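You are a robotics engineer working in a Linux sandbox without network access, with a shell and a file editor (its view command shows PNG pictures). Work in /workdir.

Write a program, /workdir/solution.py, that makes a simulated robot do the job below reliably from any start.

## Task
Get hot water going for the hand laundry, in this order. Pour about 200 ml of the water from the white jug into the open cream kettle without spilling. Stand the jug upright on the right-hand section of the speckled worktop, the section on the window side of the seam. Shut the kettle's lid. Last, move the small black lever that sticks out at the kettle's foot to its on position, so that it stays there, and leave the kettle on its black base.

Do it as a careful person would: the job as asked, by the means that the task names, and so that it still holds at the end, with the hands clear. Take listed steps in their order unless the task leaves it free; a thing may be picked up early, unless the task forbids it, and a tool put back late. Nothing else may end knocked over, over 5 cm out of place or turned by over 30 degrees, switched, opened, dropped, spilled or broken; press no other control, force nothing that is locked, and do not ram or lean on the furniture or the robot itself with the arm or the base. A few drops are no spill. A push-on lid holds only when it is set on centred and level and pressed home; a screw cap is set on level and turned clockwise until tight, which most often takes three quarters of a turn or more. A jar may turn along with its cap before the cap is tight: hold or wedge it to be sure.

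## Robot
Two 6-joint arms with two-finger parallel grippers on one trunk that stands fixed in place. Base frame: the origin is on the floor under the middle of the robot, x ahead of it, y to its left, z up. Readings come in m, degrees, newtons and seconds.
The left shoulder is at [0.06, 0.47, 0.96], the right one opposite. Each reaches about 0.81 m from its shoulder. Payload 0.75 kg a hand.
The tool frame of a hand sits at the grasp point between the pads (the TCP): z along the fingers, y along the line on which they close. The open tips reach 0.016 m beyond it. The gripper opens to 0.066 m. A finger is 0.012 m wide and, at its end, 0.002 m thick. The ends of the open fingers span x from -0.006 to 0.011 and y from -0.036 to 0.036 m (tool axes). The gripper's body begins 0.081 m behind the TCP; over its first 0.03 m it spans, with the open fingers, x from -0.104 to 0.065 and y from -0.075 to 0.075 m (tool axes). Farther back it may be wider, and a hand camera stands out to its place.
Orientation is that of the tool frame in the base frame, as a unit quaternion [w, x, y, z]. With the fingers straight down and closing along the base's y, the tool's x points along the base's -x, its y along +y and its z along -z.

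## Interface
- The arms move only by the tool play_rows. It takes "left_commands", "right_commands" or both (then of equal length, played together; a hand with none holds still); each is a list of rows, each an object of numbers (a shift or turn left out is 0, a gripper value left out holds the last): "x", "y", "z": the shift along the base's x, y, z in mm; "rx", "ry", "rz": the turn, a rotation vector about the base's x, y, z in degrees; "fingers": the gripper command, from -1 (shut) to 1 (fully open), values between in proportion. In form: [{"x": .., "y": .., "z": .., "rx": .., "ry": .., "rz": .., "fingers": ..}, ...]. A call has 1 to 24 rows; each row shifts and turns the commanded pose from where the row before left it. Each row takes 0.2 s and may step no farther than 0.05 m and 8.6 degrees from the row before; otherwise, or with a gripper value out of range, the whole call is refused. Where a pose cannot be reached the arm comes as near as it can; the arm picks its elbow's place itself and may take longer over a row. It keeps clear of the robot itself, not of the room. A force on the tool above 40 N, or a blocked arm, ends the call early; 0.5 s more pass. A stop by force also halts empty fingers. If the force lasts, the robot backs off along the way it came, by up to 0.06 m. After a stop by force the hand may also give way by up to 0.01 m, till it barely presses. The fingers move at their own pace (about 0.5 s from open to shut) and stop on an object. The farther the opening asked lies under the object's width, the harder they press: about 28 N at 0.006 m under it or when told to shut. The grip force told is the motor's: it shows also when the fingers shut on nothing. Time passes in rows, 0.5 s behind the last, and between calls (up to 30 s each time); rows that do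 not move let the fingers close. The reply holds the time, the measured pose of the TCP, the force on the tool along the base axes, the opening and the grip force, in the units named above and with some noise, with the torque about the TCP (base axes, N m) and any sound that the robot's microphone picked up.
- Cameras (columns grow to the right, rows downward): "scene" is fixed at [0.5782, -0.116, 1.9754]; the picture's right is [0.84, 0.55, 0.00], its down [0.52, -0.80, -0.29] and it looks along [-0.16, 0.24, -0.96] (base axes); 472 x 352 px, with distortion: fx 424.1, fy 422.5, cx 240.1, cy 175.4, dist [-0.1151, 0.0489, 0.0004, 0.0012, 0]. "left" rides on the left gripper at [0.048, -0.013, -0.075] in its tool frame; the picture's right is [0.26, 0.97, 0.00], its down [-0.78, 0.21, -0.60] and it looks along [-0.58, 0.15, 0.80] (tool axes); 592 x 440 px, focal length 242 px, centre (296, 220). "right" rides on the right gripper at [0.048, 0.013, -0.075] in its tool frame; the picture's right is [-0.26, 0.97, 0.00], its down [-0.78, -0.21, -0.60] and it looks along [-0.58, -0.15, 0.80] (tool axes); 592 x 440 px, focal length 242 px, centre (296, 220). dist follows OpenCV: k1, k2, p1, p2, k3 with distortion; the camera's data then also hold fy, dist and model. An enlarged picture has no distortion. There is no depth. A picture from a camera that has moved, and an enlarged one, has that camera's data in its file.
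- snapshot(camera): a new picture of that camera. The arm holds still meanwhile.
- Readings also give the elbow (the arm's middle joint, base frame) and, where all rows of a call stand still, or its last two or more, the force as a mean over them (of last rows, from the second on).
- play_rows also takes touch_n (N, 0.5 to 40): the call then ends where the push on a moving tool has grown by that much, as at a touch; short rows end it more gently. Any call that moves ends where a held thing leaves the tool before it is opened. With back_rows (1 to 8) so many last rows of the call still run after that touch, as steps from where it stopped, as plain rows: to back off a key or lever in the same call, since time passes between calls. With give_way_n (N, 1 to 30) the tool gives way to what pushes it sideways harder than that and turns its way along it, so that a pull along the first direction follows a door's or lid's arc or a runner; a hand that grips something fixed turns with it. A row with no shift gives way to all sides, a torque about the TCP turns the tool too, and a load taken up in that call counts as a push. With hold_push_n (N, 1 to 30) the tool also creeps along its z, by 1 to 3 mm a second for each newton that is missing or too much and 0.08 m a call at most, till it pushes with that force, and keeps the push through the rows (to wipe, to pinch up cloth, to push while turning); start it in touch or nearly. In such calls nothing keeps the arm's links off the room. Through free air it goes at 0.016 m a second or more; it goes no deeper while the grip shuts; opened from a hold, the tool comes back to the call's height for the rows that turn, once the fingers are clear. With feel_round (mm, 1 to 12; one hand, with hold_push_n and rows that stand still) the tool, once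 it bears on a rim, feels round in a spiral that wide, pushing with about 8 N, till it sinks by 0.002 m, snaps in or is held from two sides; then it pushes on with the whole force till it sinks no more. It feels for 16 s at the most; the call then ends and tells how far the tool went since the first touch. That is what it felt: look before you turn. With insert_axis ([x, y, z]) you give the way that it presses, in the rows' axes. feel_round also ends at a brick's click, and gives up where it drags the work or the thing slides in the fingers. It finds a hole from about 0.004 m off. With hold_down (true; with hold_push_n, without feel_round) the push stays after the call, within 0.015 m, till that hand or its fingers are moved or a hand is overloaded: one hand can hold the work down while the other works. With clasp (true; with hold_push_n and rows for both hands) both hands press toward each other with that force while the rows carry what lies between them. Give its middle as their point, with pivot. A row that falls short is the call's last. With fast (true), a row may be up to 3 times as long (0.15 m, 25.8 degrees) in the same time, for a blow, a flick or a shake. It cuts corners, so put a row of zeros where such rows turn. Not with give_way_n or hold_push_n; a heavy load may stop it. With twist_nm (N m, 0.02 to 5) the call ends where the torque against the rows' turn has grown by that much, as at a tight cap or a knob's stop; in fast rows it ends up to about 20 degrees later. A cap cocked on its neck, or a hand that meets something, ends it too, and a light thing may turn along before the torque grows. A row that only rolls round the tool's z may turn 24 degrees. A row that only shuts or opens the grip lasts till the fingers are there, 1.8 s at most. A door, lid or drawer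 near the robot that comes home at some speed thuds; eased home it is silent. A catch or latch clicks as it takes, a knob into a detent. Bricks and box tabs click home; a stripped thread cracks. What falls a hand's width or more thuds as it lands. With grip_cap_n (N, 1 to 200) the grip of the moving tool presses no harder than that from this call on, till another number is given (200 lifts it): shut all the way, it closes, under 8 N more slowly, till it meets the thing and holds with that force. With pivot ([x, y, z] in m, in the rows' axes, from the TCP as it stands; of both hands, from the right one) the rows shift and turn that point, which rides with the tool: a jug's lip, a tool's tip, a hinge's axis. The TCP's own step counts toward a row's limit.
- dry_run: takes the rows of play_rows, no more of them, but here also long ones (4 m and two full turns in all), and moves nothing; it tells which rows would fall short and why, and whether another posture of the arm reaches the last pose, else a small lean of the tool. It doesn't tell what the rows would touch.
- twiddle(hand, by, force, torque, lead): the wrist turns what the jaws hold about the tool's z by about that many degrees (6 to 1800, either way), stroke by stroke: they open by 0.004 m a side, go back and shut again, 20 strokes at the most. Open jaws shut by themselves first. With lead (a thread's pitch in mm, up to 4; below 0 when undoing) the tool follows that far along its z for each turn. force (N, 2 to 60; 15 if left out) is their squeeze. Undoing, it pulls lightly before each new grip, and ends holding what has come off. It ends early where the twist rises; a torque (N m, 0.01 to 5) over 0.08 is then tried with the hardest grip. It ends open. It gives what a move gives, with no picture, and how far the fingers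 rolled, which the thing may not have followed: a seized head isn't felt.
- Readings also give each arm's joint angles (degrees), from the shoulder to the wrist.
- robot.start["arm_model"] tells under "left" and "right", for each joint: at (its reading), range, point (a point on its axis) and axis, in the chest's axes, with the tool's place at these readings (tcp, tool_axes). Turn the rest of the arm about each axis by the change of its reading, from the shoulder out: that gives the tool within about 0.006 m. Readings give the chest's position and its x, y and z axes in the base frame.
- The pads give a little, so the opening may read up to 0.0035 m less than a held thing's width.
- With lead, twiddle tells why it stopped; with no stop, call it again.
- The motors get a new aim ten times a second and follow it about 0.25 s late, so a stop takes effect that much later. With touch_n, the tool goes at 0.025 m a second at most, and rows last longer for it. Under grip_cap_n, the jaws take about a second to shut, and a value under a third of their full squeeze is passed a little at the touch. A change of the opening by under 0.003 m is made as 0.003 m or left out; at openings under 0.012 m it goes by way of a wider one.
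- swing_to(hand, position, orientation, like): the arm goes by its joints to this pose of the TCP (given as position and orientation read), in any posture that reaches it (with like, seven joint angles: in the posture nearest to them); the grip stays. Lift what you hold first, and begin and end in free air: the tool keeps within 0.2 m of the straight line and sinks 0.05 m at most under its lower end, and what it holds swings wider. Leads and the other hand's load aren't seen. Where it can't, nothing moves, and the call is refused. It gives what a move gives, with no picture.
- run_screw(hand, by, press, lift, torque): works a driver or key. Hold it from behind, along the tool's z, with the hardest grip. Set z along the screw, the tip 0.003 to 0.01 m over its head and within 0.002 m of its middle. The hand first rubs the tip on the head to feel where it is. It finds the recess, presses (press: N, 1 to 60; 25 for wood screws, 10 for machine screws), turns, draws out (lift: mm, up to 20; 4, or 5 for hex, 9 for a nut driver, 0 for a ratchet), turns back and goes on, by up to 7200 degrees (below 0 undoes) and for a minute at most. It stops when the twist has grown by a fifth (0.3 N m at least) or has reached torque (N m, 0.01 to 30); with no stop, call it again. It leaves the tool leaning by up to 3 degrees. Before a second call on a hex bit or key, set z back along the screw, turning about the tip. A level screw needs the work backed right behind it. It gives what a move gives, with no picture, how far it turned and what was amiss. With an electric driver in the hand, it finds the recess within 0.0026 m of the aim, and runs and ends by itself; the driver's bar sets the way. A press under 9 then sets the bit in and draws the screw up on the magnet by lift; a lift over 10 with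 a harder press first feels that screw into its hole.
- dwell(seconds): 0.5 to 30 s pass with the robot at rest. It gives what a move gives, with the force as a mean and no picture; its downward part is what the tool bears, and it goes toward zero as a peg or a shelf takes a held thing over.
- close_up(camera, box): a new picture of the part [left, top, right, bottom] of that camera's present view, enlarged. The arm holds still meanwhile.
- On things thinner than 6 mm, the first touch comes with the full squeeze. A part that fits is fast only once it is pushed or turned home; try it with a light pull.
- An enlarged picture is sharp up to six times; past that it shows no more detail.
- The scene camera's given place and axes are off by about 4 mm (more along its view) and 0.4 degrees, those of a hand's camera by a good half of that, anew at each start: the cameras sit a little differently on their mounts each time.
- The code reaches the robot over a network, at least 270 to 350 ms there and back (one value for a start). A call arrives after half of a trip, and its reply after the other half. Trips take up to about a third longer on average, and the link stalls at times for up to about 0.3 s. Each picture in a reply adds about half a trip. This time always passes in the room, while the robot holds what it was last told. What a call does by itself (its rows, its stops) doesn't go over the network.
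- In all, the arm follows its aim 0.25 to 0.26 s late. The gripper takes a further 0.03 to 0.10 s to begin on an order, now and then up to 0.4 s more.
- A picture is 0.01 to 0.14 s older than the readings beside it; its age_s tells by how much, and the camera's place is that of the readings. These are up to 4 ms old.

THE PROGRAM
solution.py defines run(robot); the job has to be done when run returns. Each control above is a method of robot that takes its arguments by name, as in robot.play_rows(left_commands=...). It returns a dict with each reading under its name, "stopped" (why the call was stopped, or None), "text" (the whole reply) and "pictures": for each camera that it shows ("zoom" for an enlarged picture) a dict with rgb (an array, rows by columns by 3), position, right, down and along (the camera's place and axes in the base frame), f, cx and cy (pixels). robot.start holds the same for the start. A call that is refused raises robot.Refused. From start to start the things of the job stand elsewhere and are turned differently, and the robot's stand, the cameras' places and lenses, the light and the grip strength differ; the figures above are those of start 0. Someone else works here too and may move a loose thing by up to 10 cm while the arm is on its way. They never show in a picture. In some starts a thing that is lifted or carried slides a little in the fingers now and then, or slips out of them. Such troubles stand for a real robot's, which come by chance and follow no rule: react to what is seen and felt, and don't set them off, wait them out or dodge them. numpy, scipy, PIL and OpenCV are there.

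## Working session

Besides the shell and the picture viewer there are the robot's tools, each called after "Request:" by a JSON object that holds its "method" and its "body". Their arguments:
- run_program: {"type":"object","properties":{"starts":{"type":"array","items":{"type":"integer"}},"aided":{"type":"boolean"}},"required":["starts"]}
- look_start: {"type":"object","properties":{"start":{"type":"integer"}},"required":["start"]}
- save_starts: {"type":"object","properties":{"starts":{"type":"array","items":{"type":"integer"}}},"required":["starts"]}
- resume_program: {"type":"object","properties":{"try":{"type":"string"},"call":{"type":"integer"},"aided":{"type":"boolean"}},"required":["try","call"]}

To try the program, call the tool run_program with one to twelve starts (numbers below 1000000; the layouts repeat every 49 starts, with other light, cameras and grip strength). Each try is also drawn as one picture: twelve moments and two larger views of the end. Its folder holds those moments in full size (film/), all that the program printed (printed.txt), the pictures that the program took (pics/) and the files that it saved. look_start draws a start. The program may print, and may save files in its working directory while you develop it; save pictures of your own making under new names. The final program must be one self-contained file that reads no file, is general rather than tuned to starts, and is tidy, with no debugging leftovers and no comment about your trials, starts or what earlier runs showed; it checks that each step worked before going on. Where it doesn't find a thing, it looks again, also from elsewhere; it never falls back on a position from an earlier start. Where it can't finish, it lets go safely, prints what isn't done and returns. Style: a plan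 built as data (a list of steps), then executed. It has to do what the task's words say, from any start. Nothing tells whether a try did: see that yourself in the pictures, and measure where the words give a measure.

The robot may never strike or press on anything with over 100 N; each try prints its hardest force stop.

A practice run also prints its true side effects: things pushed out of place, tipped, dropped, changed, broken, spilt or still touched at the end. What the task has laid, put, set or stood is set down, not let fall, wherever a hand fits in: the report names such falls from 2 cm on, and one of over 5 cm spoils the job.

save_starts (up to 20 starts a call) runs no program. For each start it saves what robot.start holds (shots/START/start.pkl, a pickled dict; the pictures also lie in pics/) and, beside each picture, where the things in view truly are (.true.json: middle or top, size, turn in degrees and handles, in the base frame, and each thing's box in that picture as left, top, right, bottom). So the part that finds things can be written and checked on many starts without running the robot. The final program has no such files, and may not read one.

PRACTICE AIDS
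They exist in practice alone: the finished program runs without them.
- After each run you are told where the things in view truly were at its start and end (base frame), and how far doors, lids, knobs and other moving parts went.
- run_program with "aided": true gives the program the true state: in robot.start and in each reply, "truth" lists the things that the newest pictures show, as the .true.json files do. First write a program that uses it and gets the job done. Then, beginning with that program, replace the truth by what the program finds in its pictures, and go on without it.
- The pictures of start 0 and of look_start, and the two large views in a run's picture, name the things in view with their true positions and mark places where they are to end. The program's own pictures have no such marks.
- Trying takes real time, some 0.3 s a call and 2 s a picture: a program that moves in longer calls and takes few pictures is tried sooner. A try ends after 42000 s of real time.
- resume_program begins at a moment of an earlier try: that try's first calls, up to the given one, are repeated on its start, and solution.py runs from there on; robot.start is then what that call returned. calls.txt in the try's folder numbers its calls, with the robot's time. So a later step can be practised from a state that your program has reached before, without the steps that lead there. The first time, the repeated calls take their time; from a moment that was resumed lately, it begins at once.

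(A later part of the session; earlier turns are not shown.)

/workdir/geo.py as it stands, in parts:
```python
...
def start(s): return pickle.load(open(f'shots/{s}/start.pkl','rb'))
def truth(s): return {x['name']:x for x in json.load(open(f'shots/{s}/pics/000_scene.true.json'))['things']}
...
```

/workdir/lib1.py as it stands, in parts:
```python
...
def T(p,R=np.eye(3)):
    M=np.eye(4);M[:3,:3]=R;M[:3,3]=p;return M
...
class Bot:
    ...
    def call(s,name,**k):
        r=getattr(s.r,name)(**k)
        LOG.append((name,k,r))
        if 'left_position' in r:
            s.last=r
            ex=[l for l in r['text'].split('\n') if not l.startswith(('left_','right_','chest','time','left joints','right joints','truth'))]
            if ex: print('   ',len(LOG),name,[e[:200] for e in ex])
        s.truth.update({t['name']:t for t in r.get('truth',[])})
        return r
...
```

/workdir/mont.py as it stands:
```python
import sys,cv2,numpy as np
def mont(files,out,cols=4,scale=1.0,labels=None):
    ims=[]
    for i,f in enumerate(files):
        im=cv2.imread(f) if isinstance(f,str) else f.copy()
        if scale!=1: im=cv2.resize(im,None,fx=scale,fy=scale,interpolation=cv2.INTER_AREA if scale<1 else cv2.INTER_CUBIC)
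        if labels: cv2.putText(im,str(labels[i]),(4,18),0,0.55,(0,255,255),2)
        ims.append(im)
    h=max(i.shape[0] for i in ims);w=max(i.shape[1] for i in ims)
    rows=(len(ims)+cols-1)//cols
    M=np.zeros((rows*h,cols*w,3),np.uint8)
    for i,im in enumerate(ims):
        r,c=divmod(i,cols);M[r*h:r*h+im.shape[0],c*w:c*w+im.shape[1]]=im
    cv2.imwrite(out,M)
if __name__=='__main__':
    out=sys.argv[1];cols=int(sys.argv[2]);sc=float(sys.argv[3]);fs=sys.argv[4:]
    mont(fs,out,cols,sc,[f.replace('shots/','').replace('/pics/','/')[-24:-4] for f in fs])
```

View /workdir/v/a.png

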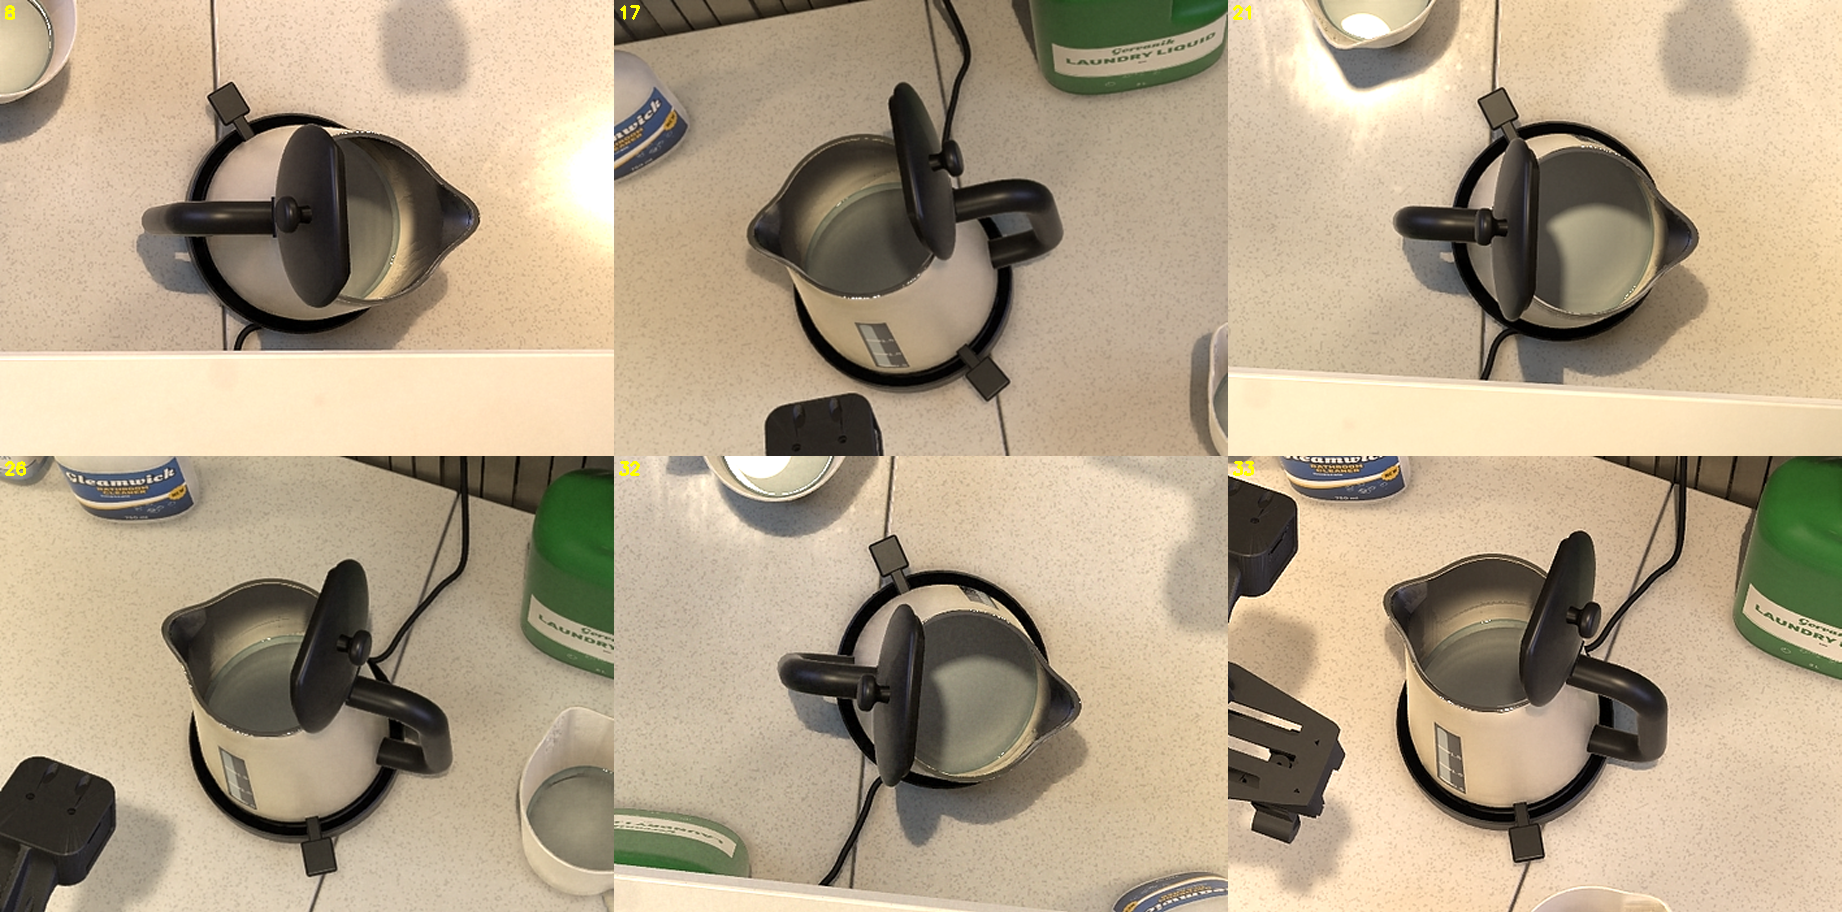

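```bash
cd /workdir; mkdir -p src; cat > src/a_geom.py <<'E'
import cv2
import numpy as np
from scipy.spatial.transform import Rotation

inv, norm = np.linalg.inv, np.linalg.norm
UP = np.array([0.0, 0.0, 1.0])


# ---------------------------------------------------------------- poses (4 x 4, metres and degrees)

def shift(x=0.0, y=0.0, z=0.0):
    pose = np.eye(4)
    pose[:3, 3] = x, y, z
    return pose


def turn(x=0.0, y=0.0, z=0.0):
    """The turn by a rotation vector."""
    pose = np.eye(4)
    pose[:3, :3] = cv2.Rodrigues(np.radians([x, y, z]).astype(float))[0]
    return pose


def aim(azimuth, pitch, roll=0.0):
    """A tool whose fingers point along azimuth and down by pitch; at roll 0 they close level."""
    return turn(z=azimuth) @ turn(y=90 + pitch) @ turn(z=roll)


def apply(pose, points):
    return np.asarray(points, float) @ pose[:3, :3].T + pose[:3, 3]


def wrap(angle):
    return (angle + 180.0) % 360.0 - 180.0


def heading(vector):
    return float(np.degrees(np.arctan2(vector[1], vector[0])))


def lean(pose):
    return float(np.degrees(np.arccos(np.clip(pose[2, 2], -1, 1))))


def difference(start, end):
    """The shift and the rotation vector, in base axes, that lead from start to end."""
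    spin = Rotation.from_matrix(end[:3, :3] @ start[:3, :3].T).as_rotvec(degrees=True)
    return np.r_[end[:3, 3] - start[:3, 3], spin]


def moved(pose, step):
    """The pose shifted, and turned about its own origin, by a step as difference() gives it."""
    result = turn(*step[3:]) @ pose
    result[:3, 3] = pose[:3, 3] + step[:3]
    return result


def levelled(pose):
    return shift(*pose[:3, 3]) @ turn(z=heading(pose[:3, 0]))
E
cat > src/b_shapes.py <<'E'


# ---------------------------------------------------------------- shapes of the things
# Each has its origin on the worktop under the body's axis and its x axis toward the handle.

DARK, PALE = "dark", "pale"
ROUND = np.radians(np.arange(0, 360, 5.0))


def ring(radius, z, x=0.0):
    return np.c_[x + radius * np.cos(ROUND), radius * np.sin(ROUND), np.full(len(ROUND), z)]


def ball(x, z, radius):
    k = np.arange(80) + 0.5
    height, spin = 1 - k / 40, k * 2.39996
    wide = np.sqrt(1 - height ** 2)
    return np.array([x, 0, z]) + radius * np.c_[wide * np.cos(spin), wide * np.sin(spin), height]


def tube(line, radius):
    return [np.vstack([ball(*a, radius), ball(*b, radius)]) for a, b in zip(line, line[1:])]


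def block(xs, ys, zs):
    return np.array([[x, y, z] for x in xs for y in ys for z in zs])
E
cat > src/c_vision.py <<'E'


# ---------------------------------------------------------------- fitting a shape to the edges in a picture

BRIGHTER_OUTSIDE, DARKER_OUTSIDE, EITHER, RIDGE = range(4)


class View:
    """A picture with its camera."""

    def __init__(self, picture):
        self.rgb = np.ascontiguousarray(picture["rgb"])
        self.eye = np.array(picture["position"], float)
        self.axes = np.array([picture["right"], picture["down"], picture["along"]], float)
        self.focal = np.array([picture["f"], picture.get("fy", picture["f"])], float)
        self.centre = np.array([picture["cx"], picture["cy"]], float) - 0.5
        self.dist = picture.get("dist")
        self.size = np.array(self.rgb.shape[1::-1])
        self.light = np.log(self.rgb.astype(np.float32).mean(2) + 12)
        self.maps = {}

    def project(self, points):
        local = (np.asarray(points, float) - self.eye) @ self.axes.T
        flat = local[..., :2] / np.maximum(local[..., 2:], 1e-3)
        if self.dist is not None:
            r2 = np.minimum((flat ** 2).sum(-1, keepdims=True), 1.0)
            flat = flat * (1 + self.dist[0] * r2 + self.dist[1] * r2 ** 2)
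        return flat * self.focal + self.centre

    def holds(self, pixels, margin=0):
        return np.all((pixels >= margin) & (pixels < self.size - 1 - margin), axis=-1)

    def scale(self, point):
        """Pixels per metre at a point."""
        return self.focal[0] / max((point - self.eye) @ self.axes[2], 0.02)

    def edge_maps(self, shrink):
        """For each kind of edge and each of 16 directions, how much each pixel looks like it."""
        if shrink not in self.maps:
            small = cv2.resize(self.light, None, fx=1 / shrink, fy=1 / shrink, interpolation=cv2.INTER_AREA)
            small = cv2.GaussianBlur(small, (0, 0), 0.7)
            gx, gy = (cv2.Sobel(small, -1, dx, 1 - dx) / 8 for dx in (1, 0))
            xx, xy, yy = (cv2.Sobel(small, -1, dx, 2 - dx) / 4 for dx in (2, 1, 0))
            maps = np.zeros((4, 16) + small.shape, np.float32)
            for k in range(16):
                c, s = np.cos(k * np.pi / 8), np.sin(k * np.pi / 8)
                across, along = c * gx + s * gy, np.abs(c * gy - s * gx)
                crest = -(c * c * xx + 2 * c * s * xy + s * s * yy) - np.abs(s * s * xx - 2 * c * s * xy + c * c * yy)
                for kind, (value, half) in enumerate([(across - along, 0.08), (-across - along, 0.08),
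                                                      (np.abs(across) - along, 0.03), (crest, 0.03)]):
                    value = np.maximum(value, 0)
                    maps[kind, k] = cv2.GaussianBlur(cv2.dilate(value / (value + half), np.ones((2, 2))), (0, 0), 0.6)
            self.maps[shrink] = maps
        return self.maps[shrink]


def read(image, pixels):
    pixels = np.asarray(pixels, np.float32)
    return cv2.remap(image, pixels[..., 0], pixels[..., 1], cv2.INTER_LINEAR, borderMode=cv2.BORDER_REPLICATE)


def outline(view, shape, pose, spacing):
    """The edges that a shape shows: their points (in its frame), normals in the picture, kinds and parts."""
    eye = apply(inv(pose), view.eye)
    pieces, ridge = shape(eye)
    labels = np.zeros(view.size[::-1], np.uint8)
    loops = []
    for number, (part, tone, points) in enumerate(pieces, 1):
        pixels = view.project(apply(pose, points))
        hull = cv2.convexHull(pixels.astype(np.float32), returnPoints=False)[:, 0]
        cv2.fillConvexPoly(labels, np.clip(pixels[hull] * 4, -1e6, 1e6).round().astype(np.int32), number, shift=2)
        loops.append(points[hull])
    parts = np.array(["room"] + [piece[0] for piece in pieces])
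    dark = np.array([False] + [piece[1] == DARK for piece in pieces])
    found = []
    for number, loop in enumerate(loops + ([] if ridge is None else [ridge]), 1):
        loop = np.vstack([loop, loop[:1]])
        run = np.r_[0, np.cumsum(norm(np.diff(loop, axis=0), axis=1))]
        marks = np.arange(spacing / 2, run[-1], spacing)
        before, points, after = (np.stack([np.interp(marks + d, run, c, period=run[-1]) for c in loop.T], 1)
                                 for d in (-0.001, 0, 0.001))
        pixels = view.project(apply(pose, points))
        along = view.project(apply(pose, after)) - view.project(apply(pose, before))
        normals = np.c_[along[:, 1], -along[:, 0]] / (norm(along, axis=1, keepdims=True) + 1e-9)
        keep = view.holds(pixels, 4)
        points, pixels, normals = points[keep], pixels[keep], normals[keep]
        inside, outside = (labels[tuple((pixels + d * normals).round().astype(int).T[::-1])] for d in (-2, 2))
        if number > len(pieces):
            keep = (parts[inside] == "mouth") | (parts[outside] == "mouth") | (pieces[-1][0] == "mouth")
            keep &= (parts[inside] != "handle") & (parts[outside] != "handle") | (eye[2] > ridge[0, 2])
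            kinds, part = np.full(len(points), RIDGE), "rim"
        else:
            keep = (inside == number) & (outside < number) & (parts[outside] != parts[number])
            keep &= ~(dark[number] & dark[outside]) & (pieces[number - 1][1] is not None)
            kinds = np.where(dark[number], BRIGHTER_OUTSIDE, np.where(dark[outside], DARKER_OUTSIDE, EITHER))
            part = parts[number]
        found.append((points[keep], normals[keep], kinds[keep], np.full(keep.sum(), part)))
    return [np.concatenate(column) for column in zip(*found)]


def sweep(view, shape, pose, reach, grain):
    """Slides the shape's outline over the picture; gives the best score and the pose that goes with it."""
    points, normals, kinds, _ = outline(view, shape, pose, 4 * grain)
    if len(points) < 20:
        return 0.0, pose
    middle = apply(pose, points.mean(0))
    scale = view.scale(middle)
    shrink = max(1.0, 2 ** (round(2 * np.log2(scale * grain)) / 2))
    maps = view.edge_maps(shrink)
    n = int(reach * scale / shrink) + 1
    total = np.zeros((2 * n + 1, 2 * n + 1), np.float32)
    cells = ((view.project(apply(pose, points)) + 0.5) / shrink).astype(int)
    directions = np.round(np.arctan2(normals[:, 1], normals[:, 0]) * 8 / np.pi).astype(int) % 16
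    for (u, v), kind, k in zip(cells, kinds, directions):
        patch = maps[kind, k, max(v - n, 0):v + n + 1, max(u - n, 0):u + n + 1]
        top, left = max(n - v, 0), max(n - u, 0)
        total[top:top + patch.shape[0], left:left + patch.shape[1]] += patch
    v, u = np.unravel_index(total.argmax(), total.shape)
    slide = np.array([u - n, v - n]) * shrink / scale @ view.axes[:2]
    return float(total.max()) / len(points), shift(*slide) @ pose


def nearest_edges(view, pixels, normals, kinds, width, ridge_px):
    """Along each normal, the offset of the likeliest edge within width, and how clear that edge is."""
    step = max(0.5, width / 12)
    offsets = np.arange(-20, 21) * step
    tangents = normals[:, ::-1] * [-1, 1]

    def profile(extra):
        line = pixels[:, None] + (offsets + extra[:, None])[..., None] * normals[:, None]
        return sum(read(view.light, line + k * tangents[:, None]) for k in (-3, -1.5, 0, 1.5, 3)) / 5

    gap = np.where(kinds == RIDGE, np.maximum(ridge_px, 1.3), max(1.0, step))
    before, middle, after = profile(-gap), profile(0 * gap), profile(gap)
    rise = after - before
    crest = middle - (before + after) / 2 - 0.25 * np.abs(rise)
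    value = np.choose(kinds[:, None], [rise / 0.2, -rise / 0.2, np.abs(rise) / 0.08, crest / 0.04])
    value = np.maximum(value, 0)
    peak = (value >= np.roll(value, 1, 1)) & (value > np.roll(value, -1, 1)) & (np.abs(offsets) <= width)
    clear = peak * value / (value + 1)
    best = np.clip((clear * np.exp(-0.5 * (offsets / (0.7 * width)) ** 2)).argmax(1), 1, len(offsets) - 2)
    rows = np.arange(len(best))
    low, top, high = (value[rows, best + k] for k in (-1, 0, 1))
    between = np.clip(0.5 * (high - low) / np.maximum(2 * top - low - high, 1e-6), -0.5, 0.5)
    return offsets[best] + between * step, clear[rows, best]


def fit(views, shape, pose, spread, prior=None, widths=(0.008, 0.005, 0.003, 0.002, 0.0015, 0.0015)):
    """Draws a pose onto the edges in the views. spread: how far it may lie from prior (m, degrees).
    Gives the pose and, for each part, the share of its outline that met a clear edge."""
    prior = pose if prior is None else prior
    nudges = np.diag([1e-4] * 3 + [0.05] * 3)
    for width in widths:
        slopes, offsets, weights, names, noise = [], [], [], [], []
        for view in views:
            points, normals, kinds, parts = outline(view, shape, pose, 0.003)
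            if len(points) == 0:
                continue
            world = apply(pose, points)
            pixels = view.project(world)
            scales = view.focal[0] / np.maximum((world - view.eye) @ view.axes[2], 0.02)
            scale = np.median(scales)
            offset, clear = nearest_edges(view, pixels, normals, kinds, max(2.0, width * scale), 0.002 * scales)
            slopes.append(np.stack([((view.project(apply(moved(pose, d), points)) - pixels) * normals).sum(1) / d.sum()
                                    for d in nudges], 1))
            offsets.append(offset), weights.append(clear), names.append(parts)
            noise.append(np.full(len(offset), max(0.6, 0.25 * width * scale)))
        if not slopes:
            return pose, {"all": 0.0}
        slopes, offsets, weights, names, noise = map(np.concatenate, (slopes, offsets, weights, names, noise))
        step, stiffness = np.zeros(6), 1 / np.square(spread)
        for _ in range(6):
            miss = (offsets - slopes @ step) / noise
            weight = 0.2 * weights ** 2 / noise ** 2 / (1 + (miss / 1.5) ** 2) ** 2
            step = np.linalg.solve(slopes.T * weight @ slopes + np.diag(stiffness),
                                   slopes.T * weight @ offsets + stiffness * difference(pose, prior))
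        pose = moved(pose, step)
    met = (np.abs(miss) < 2) & (weights > 0.4)
    return pose, {"all": float(met.mean()), **{str(n): float(met[names == n].mean()) for n in np.unique(names)}}
E
cat > shapes_dev.py <<'E'
exec(open('src/a_geom.py').read()+open('src/b_shapes.py').read()+open('src/c_vision.py').read())
KP=dict(rb=.0895,hb=.023,r0=.077,z0=.028,r1=.061,z1=.212,sx=.082,sw=.007,sa=.034,hr=.0095,hx=.131,hx2=.131,hzt=.195,hzl=.06,hc=.02,
 lr=.060,lx=0.0,lz0=.213,lz1=.219,lcut=.052,ldome=.226,kx=-.013,kz=.238,kr=.012,p0=.099,p1=.125,pw=.012,pz0=.034,pz1=.042,pa=-.060,rl=.089)
def make_kettle(P,lid=82,lever=0):
    g=type('P',(),P)
    base=np.vstack([ring(g.rl,0),ring(g.rb,g.hb)]);body=np.vstack([ring(g.r0,g.z0),ring(g.r1,g.z1)])
    y=np.sqrt(g.r1**2-(g.sa+.015)**2)
    spout=np.array([[-g.sa-.015,y*.8,g.z1],[-g.sa-.015,-y*.8,g.z1],[-g.sx+.004,g.sw,g.z1],[-g.sx+.004,-g.sw,g.z1],[-g.sx,0,g.z1]])
    c=g.hc;q=c*.293
    handle=tube([(.066,g.hzt),(g.hx-c,g.hzt),(g.hx-q,g.hzt-q),(g.hx,g.hzt-c),(g.hx2,g.hzl+c),(g.hx2-q,g.hzl+q),(g.hx2-c,g.hzl),(.08,g.hzl)],g.hr)
    H=shift(.061,0,.215)@turn(y=lid)@shift(-.061,0,-.215)
    disc=np.vstack([ring(g.lr,g.lz0,g.lx),ring(g.lr,g.lz1,g.lx),ring(.03,g.ldome,g.lx)]);disc[:,0]=np.maximum(disc[:,0],-g.lcut)
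    knob=np.vstack([ring(g.kr,g.kz-.002,g.kx),ring(g.kr,g.kz+.002,g.kx),ring(g.kr*.7,g.kz+.005,g.kx)])
    Lv=turn(z=g.pa*1000)@shift(.0726,0,.038)@turn(y=lever)@shift(-.0726,0,-.038)
    paddle=apply(Lv,block((g.p0,g.p1),(-g.pw,g.pw),(g.pz0,g.pz1)))
    def shape(eye):
        trunk=[('body',PALE,body)]+([('mouth',DARK,ring(g.r1,g.z1)),('mouth',DARK,spout)] if eye[2]>g.z1 else [])
        sides=[('handle',DARK,h) for h in handle]+[('lever',DARK,paddle)]
        near=lambda p:p[2].mean(0)[:2]@eye[:2]>0
        return [('base',DARK,base)]+[p for p in sides if not near(p)]+trunk+[p for p in sides if near(p)]+[('lid',DARK,apply(H,disc)),('lid',DARK,apply(H,knob))],None
    return shape
JP=dict(r0=.0495,z0=.002,r1=.060,bump=.0112,hr=.0055,hx=.094,hx2=.087,hzt=.129,hzl=.035,hc=.01,rr=.0588,zr=.1445)
def make_jug(P):
    g=type('P',(),P)
    r=g.rr+g.bump*np.cos(np.minimum(np.abs(ROUND-np.pi)/np.radians(32),1)*np.pi/2)**2
    rim=np.c_[r*np.cos(ROUND),r*np.sin(ROUND),r*0+g.zr]
    body=np.vstack([ring(g.r0,g.z0),ring(g.r1,.143)])
    c=g.hc;q=c*.293
    handle=[('handle',PALE,h) for h in tube([(.064,g.hzt),(g.hx-c,g.hzt),(g.hx-q,g.hzt-q),(g.hx,g.hzt-c),(g.hx2,g.hzl+c),(g.hx2-q,g.hzl+q),(g.hx2-c,g.hzl),(.057,g.hzl)],g.hr)]
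    def shape(eye):
        trunk=[('body',PALE,body),('mouth',None,rim*[1.05,1.05,1])]
        if eye[2]<.145: trunk=[('body',PALE,body),('mouth',None,np.vstack([rim[rim[:,:2]@eye[:2]>.0035]*[1.03,1.03,1]+[0,0,d] for d in(-.003,.003)]))]
        return (handle+trunk if eye[0]<0.05 else trunk[:1]+handle+trunk[1:]),rim
    return shape
def draw(view,shape,pose,gain=1.4,sp=0.003):
    im=cv2.convertScaleAbs(view.rgb[...,::-1],alpha=gain)
    pts,n,k,parts=outline(view,shape,pose,sp)
    for u,kk in zip(view.project(apply(pose,pts)),k): cv2.circle(im,tuple((u*4).round().astype(int)),4,[(0,0,255),(255,0,0),(0,255,0),(255,0,255)][kk],-1,shift=2)
    return im
E
cat > t1.py <<'E'
from shapes_dev import *
import pickle,geo,time
from mont import mont
K=make_kettle(KP);ims=[]
items=[]
for s in [1, 5, 8, 11, 17, 21, 26, 30, 32, 33, 37, 38]:
    st,L=pickle.load(open(f'runs/005_start{s}/log.pkl','rb'));k=geo.truth(s)['kettle']
    P0=shift(k['centre'][0],k['centre'][1]+.031,.77)@turn(z=-90)
    items+=[(View(L[1][2]['pictures']['zoom']),P0,0),(View(L[4][2]['pictures']['zoom']),P0,1)]
L=pickle.load(open('runs/003_start0/log.pkl','rb'));P0=shift(.57,.277,.77)@turn(z=-90)
items+=[(View(L[i][2]['pictures']['zoom']),P0,1) for i in(5,10)]
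if __name__=='__main__':
  for i,(v,P0,hand) in enumerate(items):
    t=time.time();sc,P=sweep(v,K,P0,0.04,0.003)
    P,q=fit([v],K,P,[.03]*3+[5 if hand else 1]*3)
    if i in(4,8,9,19,24,25):
        print(i,round(sc,2),(difference(P0,P)*[1e3,1e3,1e3,1,1,1]).round(1),{a:round(b,2) for a,b in q.items()},round(time.time()-t,2));ims.append(draw(v,K,P))
  mont(ims,'v/a.png',3)
E
python3 t1.py
```

```text
4 0.73 [-4.4 -6.6  1.9 -0.6  0.7 -0.2] {'all': 0.59, 'base': 0.79, 'body': 0.64, 'handle': 0.46, 'lever': 0.51, 'lid': 0.31, 'mouth': 0.57} 0.07
8 0.73 [-4.   5.2 11.2 -0.1 -0.4 -0.2] {'all': 0.55, 'base': 0.88, 'body': 0.5, 'handle': 0.23, 'lever': 0.97, 'lid': 0.58, 'mouth': 0.54} 0.07
9 0.52 [-16.    2.7 -27.8  -0.9   5.2   1. ] {'all': 0.48, 'base': 0.67, 'body': 0.47, 'handle': 0.25, 'lever': 0.48, 'lid': 0.34, 'mouth': 0.75} 0.08
19 0.43 [  7.3  10.9 -10.3   1.4   0.8   0.8] {'all': 0.42, 'base': 0.69, 'body': 0.48, 'handle': 0.0, 'lever': 1.0, 'lid': 0.22, 'mouth': 0.63} 0.08
24 0.6 [ -0.4   8.9 -11.1   0.4   2.1  -0.3] {'all': 0.48, 'base': 0.67, 'body': 0.54, 'handle': 0.34, 'lever': 0.64, 'lid': 0.22, 'mouth': 0.65} 0.09
25 0.6 [ 3.   8.4 -3.3  1.3 -0.2  0.8] {'all': 0.42, 'base': 0.68, 'body': 0.51, 'handle': 0.12, 'lever': 0.25, 'lid': 0.51} 0.07
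```

View /workdir/v/a.png

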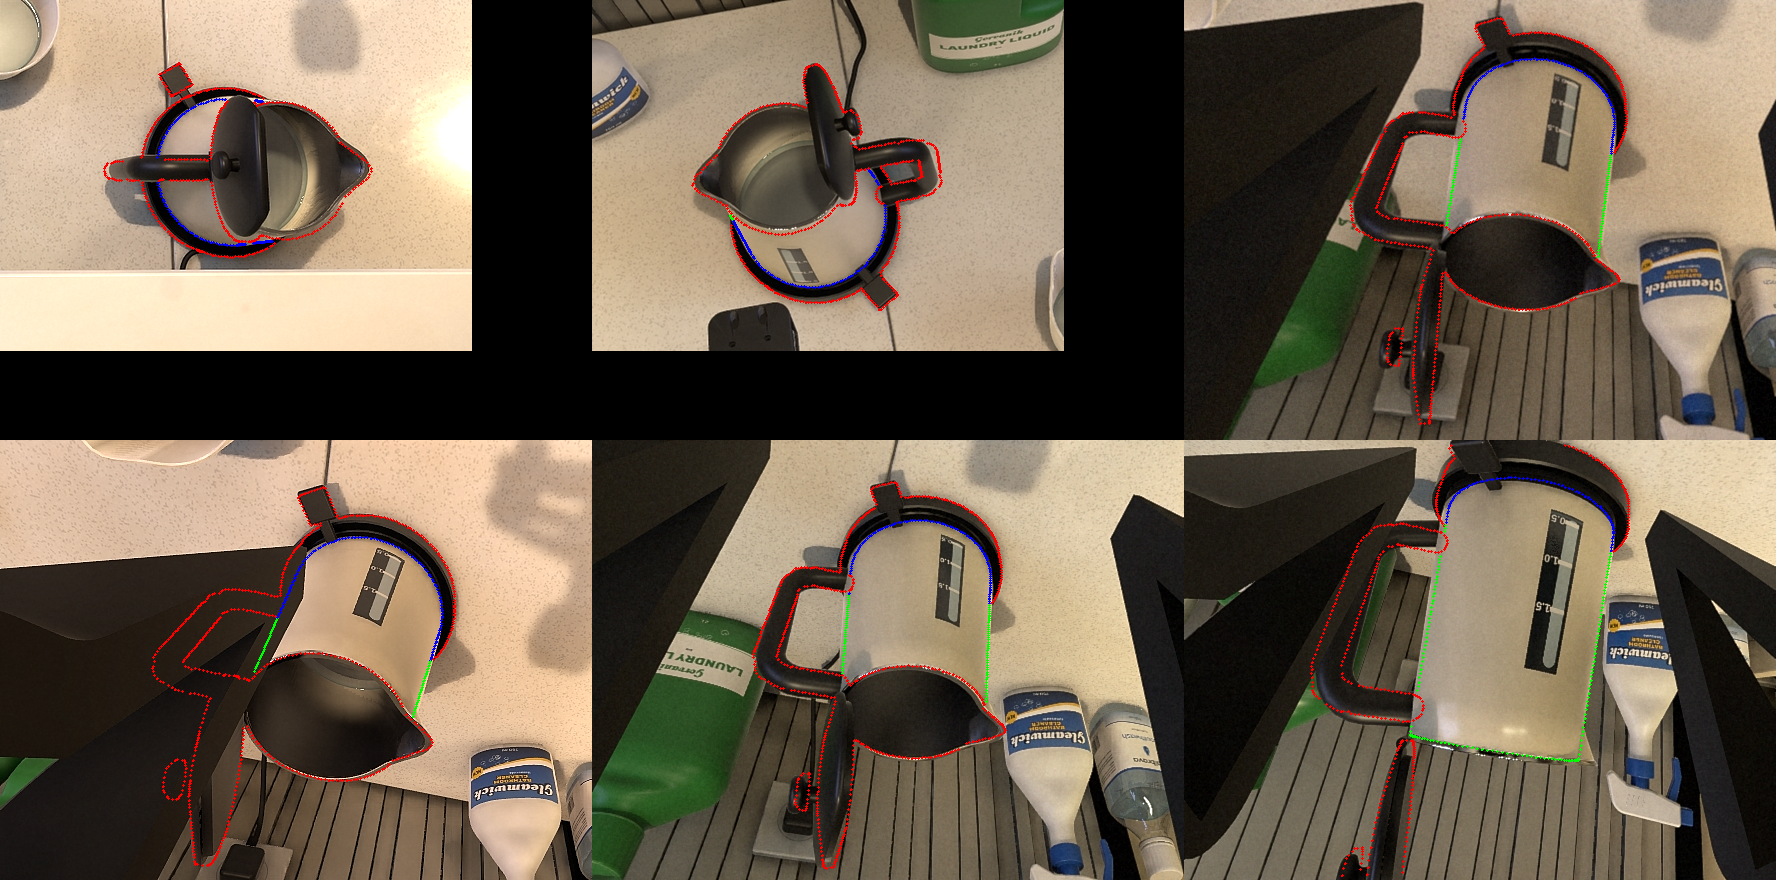

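```bash
cd /workdir; cat > calib.py <<'E'
from shapes_dev import *
from scipy.spatial import cKDTree
def calibrate(make,P,items,free,widths,prior_sd=0.004):
    P=dict(P);P00=dict(P);poses=[]
    for v,P0,hand in items:
        sc,Q=sweep(v,make(P),P0,0.03,0.002);poses.append(fit([v],make(P),Q,[.03]*3+[5 if hand else 1]*3)[0])
    nud=np.diag([1e-4]*3+[.05]*3);m=len(free);n=len(items)
    for w in widths:
        H=np.zeros((m+6*n,)*2);g=np.zeros(m+6*n);S=make(P);Sd=[make({**P,k:P[k]+3e-4}) for k in free];tot=[]
        for i,((v,P0,hand),Q) in enumerate(zip(items,poses)):
            pts,nr,kinds,parts=outline(v,S,Q,0.003);W=apply(Q,pts);px=v.project(W);scs=v.focal[0]/((W-v.eye)@v.axes[2]);sc=np.median(scs)
            off,cl=nearest_edges(v,px,nr,kinds,max(2,w*sc),.002*scs)
            A=np.zeros((len(px),m+6))
            def near(s):
                p2,n2,_,pa2=outline(v,s,Q,0.001);u2=v.project(apply(Q,p2));d,j=cKDTree(np.c_[u2,n2*3]).query(np.c_[px,nr*3]);return ((u2[j]-px)*nr).sum(1),d
            b0,_=near(S)
            for j,s in enumerate(Sd):
                e,d=near(s);A[:,j]=np.clip((e-b0)/3e-4,-1.5*scs,1.5*scs)*(d<0.002*sc+1)
            for j,d in enumerate(nud): A[:,m+j]=((v.project(apply(moved(Q,d),pts))-px)*nr).sum(1)/d.sum()
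            s=max(.6,.3*w*sc);wt=.2*cl**2/s**2/(1+(off/s/1.5)**2)**2
            idx=np.r_[np.arange(m),m+6*i+np.arange(6)];H[np.ix_(idx,idx)]+=A.T*wt@A;g[idx]+=A.T*wt@off
            st=1/np.square([.02]*3+[4]*3 if hand else [.007]*3+[.4]*3);k=m+6*i+np.arange(6);H[k,k]+=st;g[k]+=st*difference(Q,P0)
            tot.append(((np.abs(off)<1.2)&(cl>.4)).mean())
        k=np.arange(m);H[k,k]+=1/prior_sd**2;g[:m]+=np.array([P00[a]-P[a] for a in free])/prior_sd**2
        x=np.linalg.solve(H,g)*1.3
        for j,a in enumerate(free):P[a]+=x[j]
        poses=[moved(Q,x[m+6*i:m+6*i+6]) for i,Q in enumerate(poses)]
        print(w,np.mean(tot).round(3),flush=True)
    return {k:round(float(v),4) for k,v in P.items()},poses
E
cat > t2.py <<'E'
from calib import *
from t1 import items,pickle,mont,P0
L=pickle.load(open('runs/007_start0/log.pkl','rb'))
items+=[(View(L[16][2]['pictures']['zoom']),P0,1)]
L=pickle.load(open('runs/003_start0/log.pkl','rb'))
items=[it for i,it in enumerate(items) if i not in(3,13,15,17,21)]
KP.update(hx=.129,hx2=.124,hzt=.198,hr=.0105,kz=.240)
P,poses=calibrate(make_kettle,KP,items,[k for k in KP if k not in('rb','z1')],[.006,.005,.004,.003,.003,.002,.002,.0015,.0015,.0015])
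print(P)
for (v,P0,h),Q in zip(items,poses): print(h,(difference(P0,Q)*[1e3,1e3,1e3,1,1,1]).round(1))
mont([draw(items[i][0],make_kettle(P),poses[i]) for i in(3,7,8,-3,-2,-1)],'v/a.png',3)
E
time python3 t2.py
```

```text
0.006 0.508
0.005 0.663
0.004 0.713
0.003 0.731
0.003 0.737
0.002 0.747
0.002 0.746
0.0015 0.748
0.0015 0.747
0.0015 0.751
{'rb': 0.0895, 'hb': 0.0248, 'r0': 0.0796, 'z0': 0.0334, 'r1': 0.0593, 'z1': 0.212, 'sx': 0.0805, 'sw': 0.0112, 'sa': 0.0284, 'hr': 0.0112, 'hx': 0.1229, 'hx2': 0.1265, 'hzt': 0.1974, 'hzl': 0.0599, 'hc': 0.0251, 'lr': 0.0579, 'lx': -0.0011, 'lz0': 0.2118, 'lz1': 0.2185, 'lcut': 0.0457, 'ldome': 0.225, 'kx': -0.0145, 'kz': 0.2387, 'kr': 0.0116, 'p0': 0.0974, 'p1': 0.1267, 'pw': 0.0128, 'pz0': 0.0378, 'pz1': 0.038, 'pa': -0.06, 'rl': 0.0902}
0 [ 7.9 -1.3 -6.8 -0.3 -0.3 -0.1]
1 [  4.1 -10.8  -7.4  -0.3   0.6  -0.8]
0 [-0.3  5.2 -3.9  0.2 -0.2  0.2]
0 [-4.6 -3.9 -2.9 -0.2 -0.   0.1]
1 [ -4.2 -33.   -7.7  -4.    1.7  -0.3]
0 [11.5 10.6  0.1  0.2 -0.4  0. ]
1 [-10.5  -6.6 -17.2  -0.7   2.7   1.5]
0 [-2.2  5.9  8.   0.1  0.  -0.3]
1 [-17.    1.4 -23.3  -0.4   3.6   0.4]
0 [ 2.5  0.5 -4.1  0.1 -0.2 -0.2]
1 [ 6.3 33.4  4.1  1.9 -1.5 -0.8]
0 [-6.8 -6.9 -5.6 -0.3  0.4 -0.6]
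0 [-4.4  4.4  3.6  0.1  0.  -0.2]
0 [ 3.5 -2.8 -0.4 -0.2 -0.1 -0.3]
0 [ 2.7  3.2  9.4  0.2 -0.3  0.1]
1 [ 5.9  9.2 -2.7  0.8 -0.4 -0.1]
0 [-2.2  2.4 -6.6 -0.1 -0.2 -0.2]
0 [-7.3 -4.   3.3 -0.  -0.  -0. ]
1 [ -7.4 -13.6 -13.8  -1.8   2.2  -0.6]
1 [-3.   6.9 -3.   0.6  0.7 -1.2]
1 [-4.9  5.2 -4.   0.9  0.   1.2]
1 [11.1  4.4  5.7  1.4 -0.1 -1.7]
real	0m37.348s
user	0m37.226s
sys	0m0.276s
```

View /workdir/v/a.png

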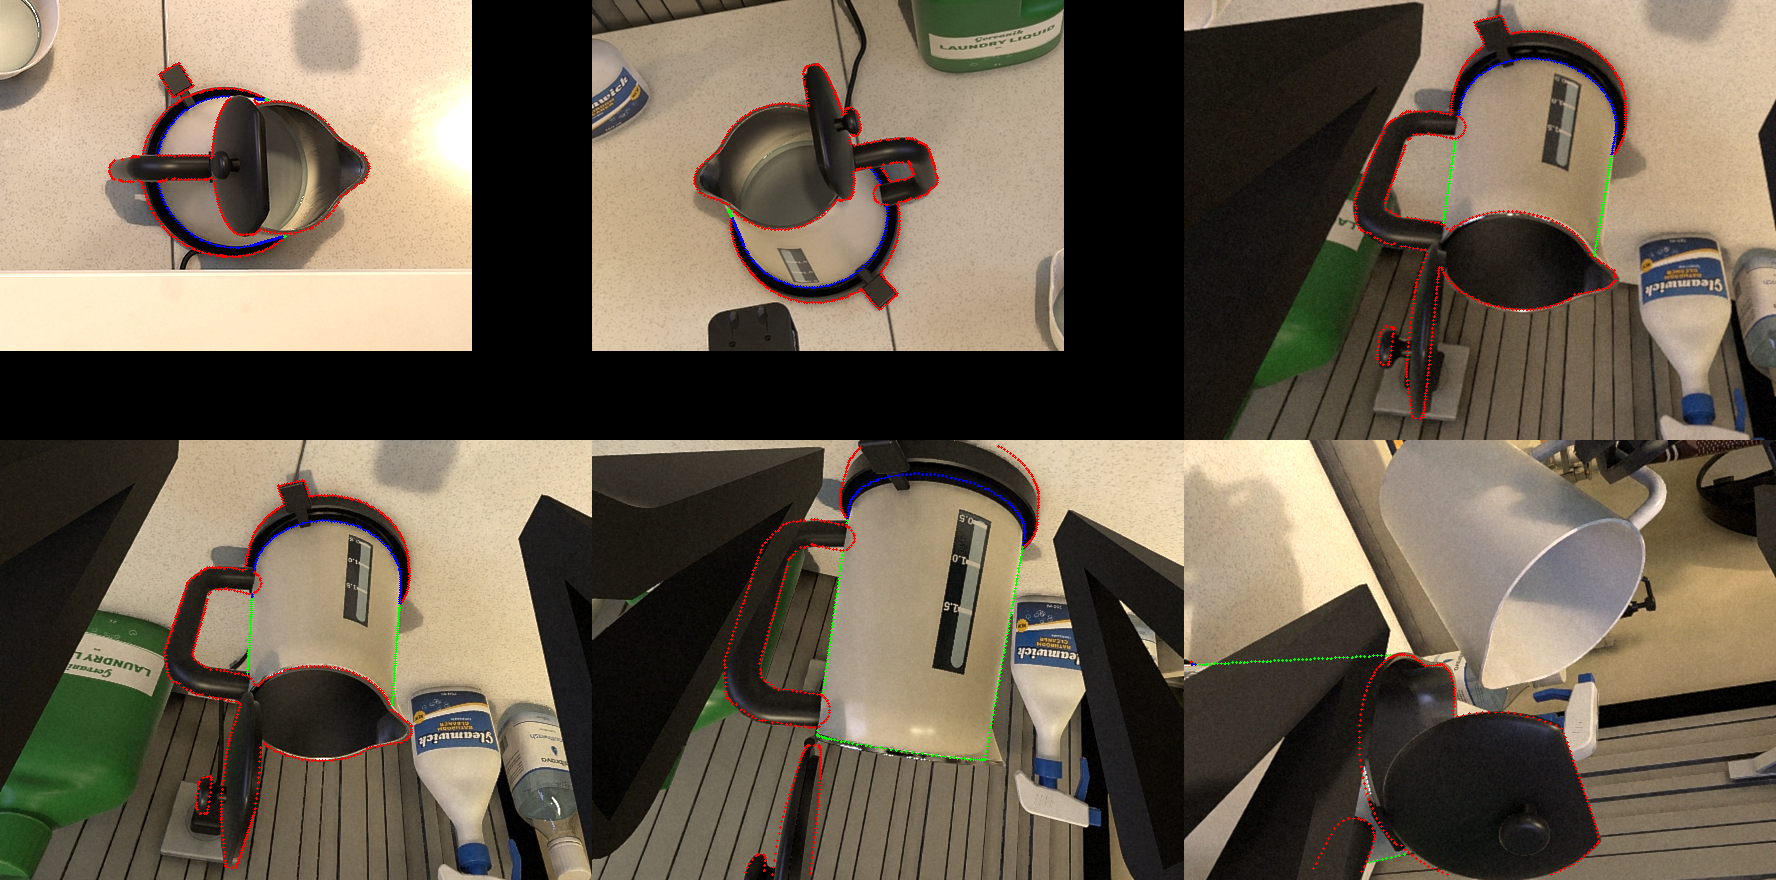

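```bash
cd /workdir; cat >> shapes_dev.py <<'E'
KP.update({'rb': 0.0895, 'hb': 0.0248, 'r0': 0.0796, 'z0': 0.0334, 'r1': 0.0593, 'z1': 0.212, 'sx': 0.0805, 'sw': 0.0112, 'sa': 0.0284, 'hr': 0.0112, 'hx': 0.1229, 'hx2': 0.1265, 'hzt': 0.1974, 'hzl': 0.0599, 'hc': 0.0251, 'lr': 0.0579, 'lx': -0.0011, 'lz0': 0.2118, 'lz1': 0.2185, 'lcut': 0.0457, 'ldome': 0.225, 'kx': -0.0145, 'kz': 0.2387, 'kr': 0.0116, 'p0': 0.0974, 'p1': 0.1267, 'pw': 0.0128, 'pz0': 0.0365, 'pz1': 0.0395, 'pa': -0.06, 'rl': 0.0902})
def jug_true(j): return shift(j['centre'][0],j['centre'][1],.77)@turn(z=j['yaw'])@shift(-.0205)
E
cat > t3.py <<'E'
from calib import *
import pickle,geo
from mont import mont
items=[]
for s in [1, 5, 8, 11, 17, 21, 26, 30, 32, 33, 37, 38]:
    st,L=pickle.load(open(f'runs/005_start{s}/log.pkl','rb'))
    items+=[(View(L[0][2]['pictures']['zoom']),jug_true(geo.truth(s)['white jug']),0)]
P0=jug_true(geo.truth(0)['white jug'])
L=pickle.load(open('runs/004_start0/log.pkl','rb'));Z=[r['pictures']['zoom'] for n,k,r in L if n=='close_up']
L=pickle.load(open('runs/003_start0/log.pkl','rb'));Z3=[r['pictures']['zoom'] for n,k,r in L if n=='close_up']
items+=[(View(p),P0,1) for p in [Z[0],Z[1],Z[4],Z3[5]]]
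L=pickle.load(open('runs/006_start0/log.pkl','rb'))
items+=[(View(L[6][2]['pictures']['left']),P0,1),(View(L[9][2]['pictures']['zoom']),P0,1)]
L=pickle.load(open('runs/007_start0/log.pkl','rb'))
Pt=shift(.486,.394,1.057)@turn(z=124)@turn(y=-53)@shift(-.0205,0,-.0725)
items+=[(View(L[16][2]['pictures']['zoom']),Pt,1),(View(L[18][2]['pictures']['zoom']),Pt,1)]
P,poses=calibrate(make_jug,JP,items,[k for k in JP if k not in('zr','rr')],[.004,.003,.003,.002,.002,.0015,.0015,.0015],0.002)
print(P)
for (v,P0,h),Q in zip(items,poses): print(h,(difference(P0,Q)*[1e3,1e3,1e3,1,1,1]).round(1),{a:round(b,2) for a,b in fit([v],make_jug(P),Q,[.03]*3+[5]*3,widths=[.0015])[1].items()})
mont([draw(items[i][0],make_jug(P),poses[i],1.2) for i in(3,-8,-7,-6,-5,-4,-3,-2)],'v/a.png',4,0.85)
E
time python3 t3.py
```

```text
0.004 0.711
0.003 0.738
0.003 0.767
0.002 0.784
0.002 0.788
0.0015 0.792
0.0015 0.792
0.0015 0.793
{'r0': 0.0505, 'z0': 0.0008, 'r1': 0.0601, 'bump': 0.0111, 'hr': 0.0054, 'hx': 0.0938, 'hx2': 0.0903, 'hzt': 0.1307, 'hzl': 0.0367, 'hc': 0.0122, 'rr': 0.0588, 'zr': 0.1445}
0 [ 6.7 -2.4  3.9  0.3 -0.2  0.2] {'all': 0.84, 'handle': 0.76, 'rim': 0.86}
0 [ 1.6  4.5 -8.4  0.2 -0.2 -0. ] {'all': 0.95, 'body': 0.93, 'handle': 0.82, 'rim': 0.99}
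0 [-4.3 -6.  -0.6 -0.1 -0.1  0.2] {'all': 0.85, 'body': 1.0, 'handle': 0.88, 'rim': 0.81}
0 [12.3  9.7 -3.6  0.2 -0.3 -0.2] {'all': 0.83, 'body': 0.68, 'handle': 0.77, 'rim': 0.98}
0 [-3.8  5.3  7.   0.3 -0.1 -0.2] {'all': 0.96, 'body': 1.0, 'handle': 0.87, 'rim': 1.0}
0 [ 0.9  0.3 -3.6  0.2 -0.2 -0.4] {'all': 0.9, 'body': 1.0, 'handle': 0.95, 'rim': 0.87}
0 [-9.3 -7.6 -5.5 -0.1  0.1 -0.4] {'all': 0.93, 'body': 0.98, 'handle': 0.81, 'rim': 0.99}
0 [-4.4  4.   1.5  0.1  0.  -0.2] {'all': 0.97, 'body': 1.0, 'handle': 0.85, 'rim': 1.0}
0 [ 1.3 -2.9  0.9 -0.   0.2 -0.1] {'all': 0.87, 'handle': 0.89, 'rim': 0.86}
0 [ 3.8  1.6  5.5  0.2 -0.3 -0.4] {'all': 0.87, 'body': 0.6, 'handle': 0.57, 'rim': 1.0}
0 [ -1.4   2.  -10.    0.   -0.2   0.1] {'all': 0.9, 'body': 0.84, 'handle': 0.7, 'rim': 0.99}
0 [-6.4 -4.8  1.6 -0.  -0.  -0.1] {'all': 0.9, 'body': 0.86, 'handle': 0.83, 'rim': 0.99}
1 [-8.1  5.7 -1.1  0.8  1.3 -0.4] {'all': 0.57, 'body': 0.58, 'handle': 0.7, 'rim': 0.45}
1 [ 9.1  5.6  4.3 -1.1 -3.5  1.6] {'all': 0.67, 'body': 0.53, 'handle': 0.81, 'rim': 0.65}
1 [-2.9 10.2  0.7  1.4  0.5 -1.3] {'all': 0.73, 'body': 0.8, 'handle': 0.85, 'rim': 0.61}
1 [ 3.   7.   9.7  1.4 -0.8 -0.6] {'all': 0.83, 'body': 0.73, 'handle': 0.83, 'rim': 0.94}
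1 [-3.4  1.5 21.1 -2.4 -2.8  0.6] {'all': 0.45, 'body': 0.59, 'handle': 0.46, 'rim': 0.37}
1 [ 4.2  3.5  9.7  1.2 -0.8 -0.7] {'all': 0.79, 'body': 0.68, 'handle': 0.68, 'rim': 0.94}
1 [14.5  0.9 11.8  0.9 -0.1 -3.1] {'all': 0.77, 'body': 0.58, 'handle': 0.72, 'rim': 0.94}
1 [ 5.2 12.3 -1.8  0.7 -0.2 -1.5] {'all': 0.87, 'body': 0.81, 'handle': 0.62, 'rim': 1.0}
real	0m10.085s
user	0m9.687s
sys	0m0.246s
```

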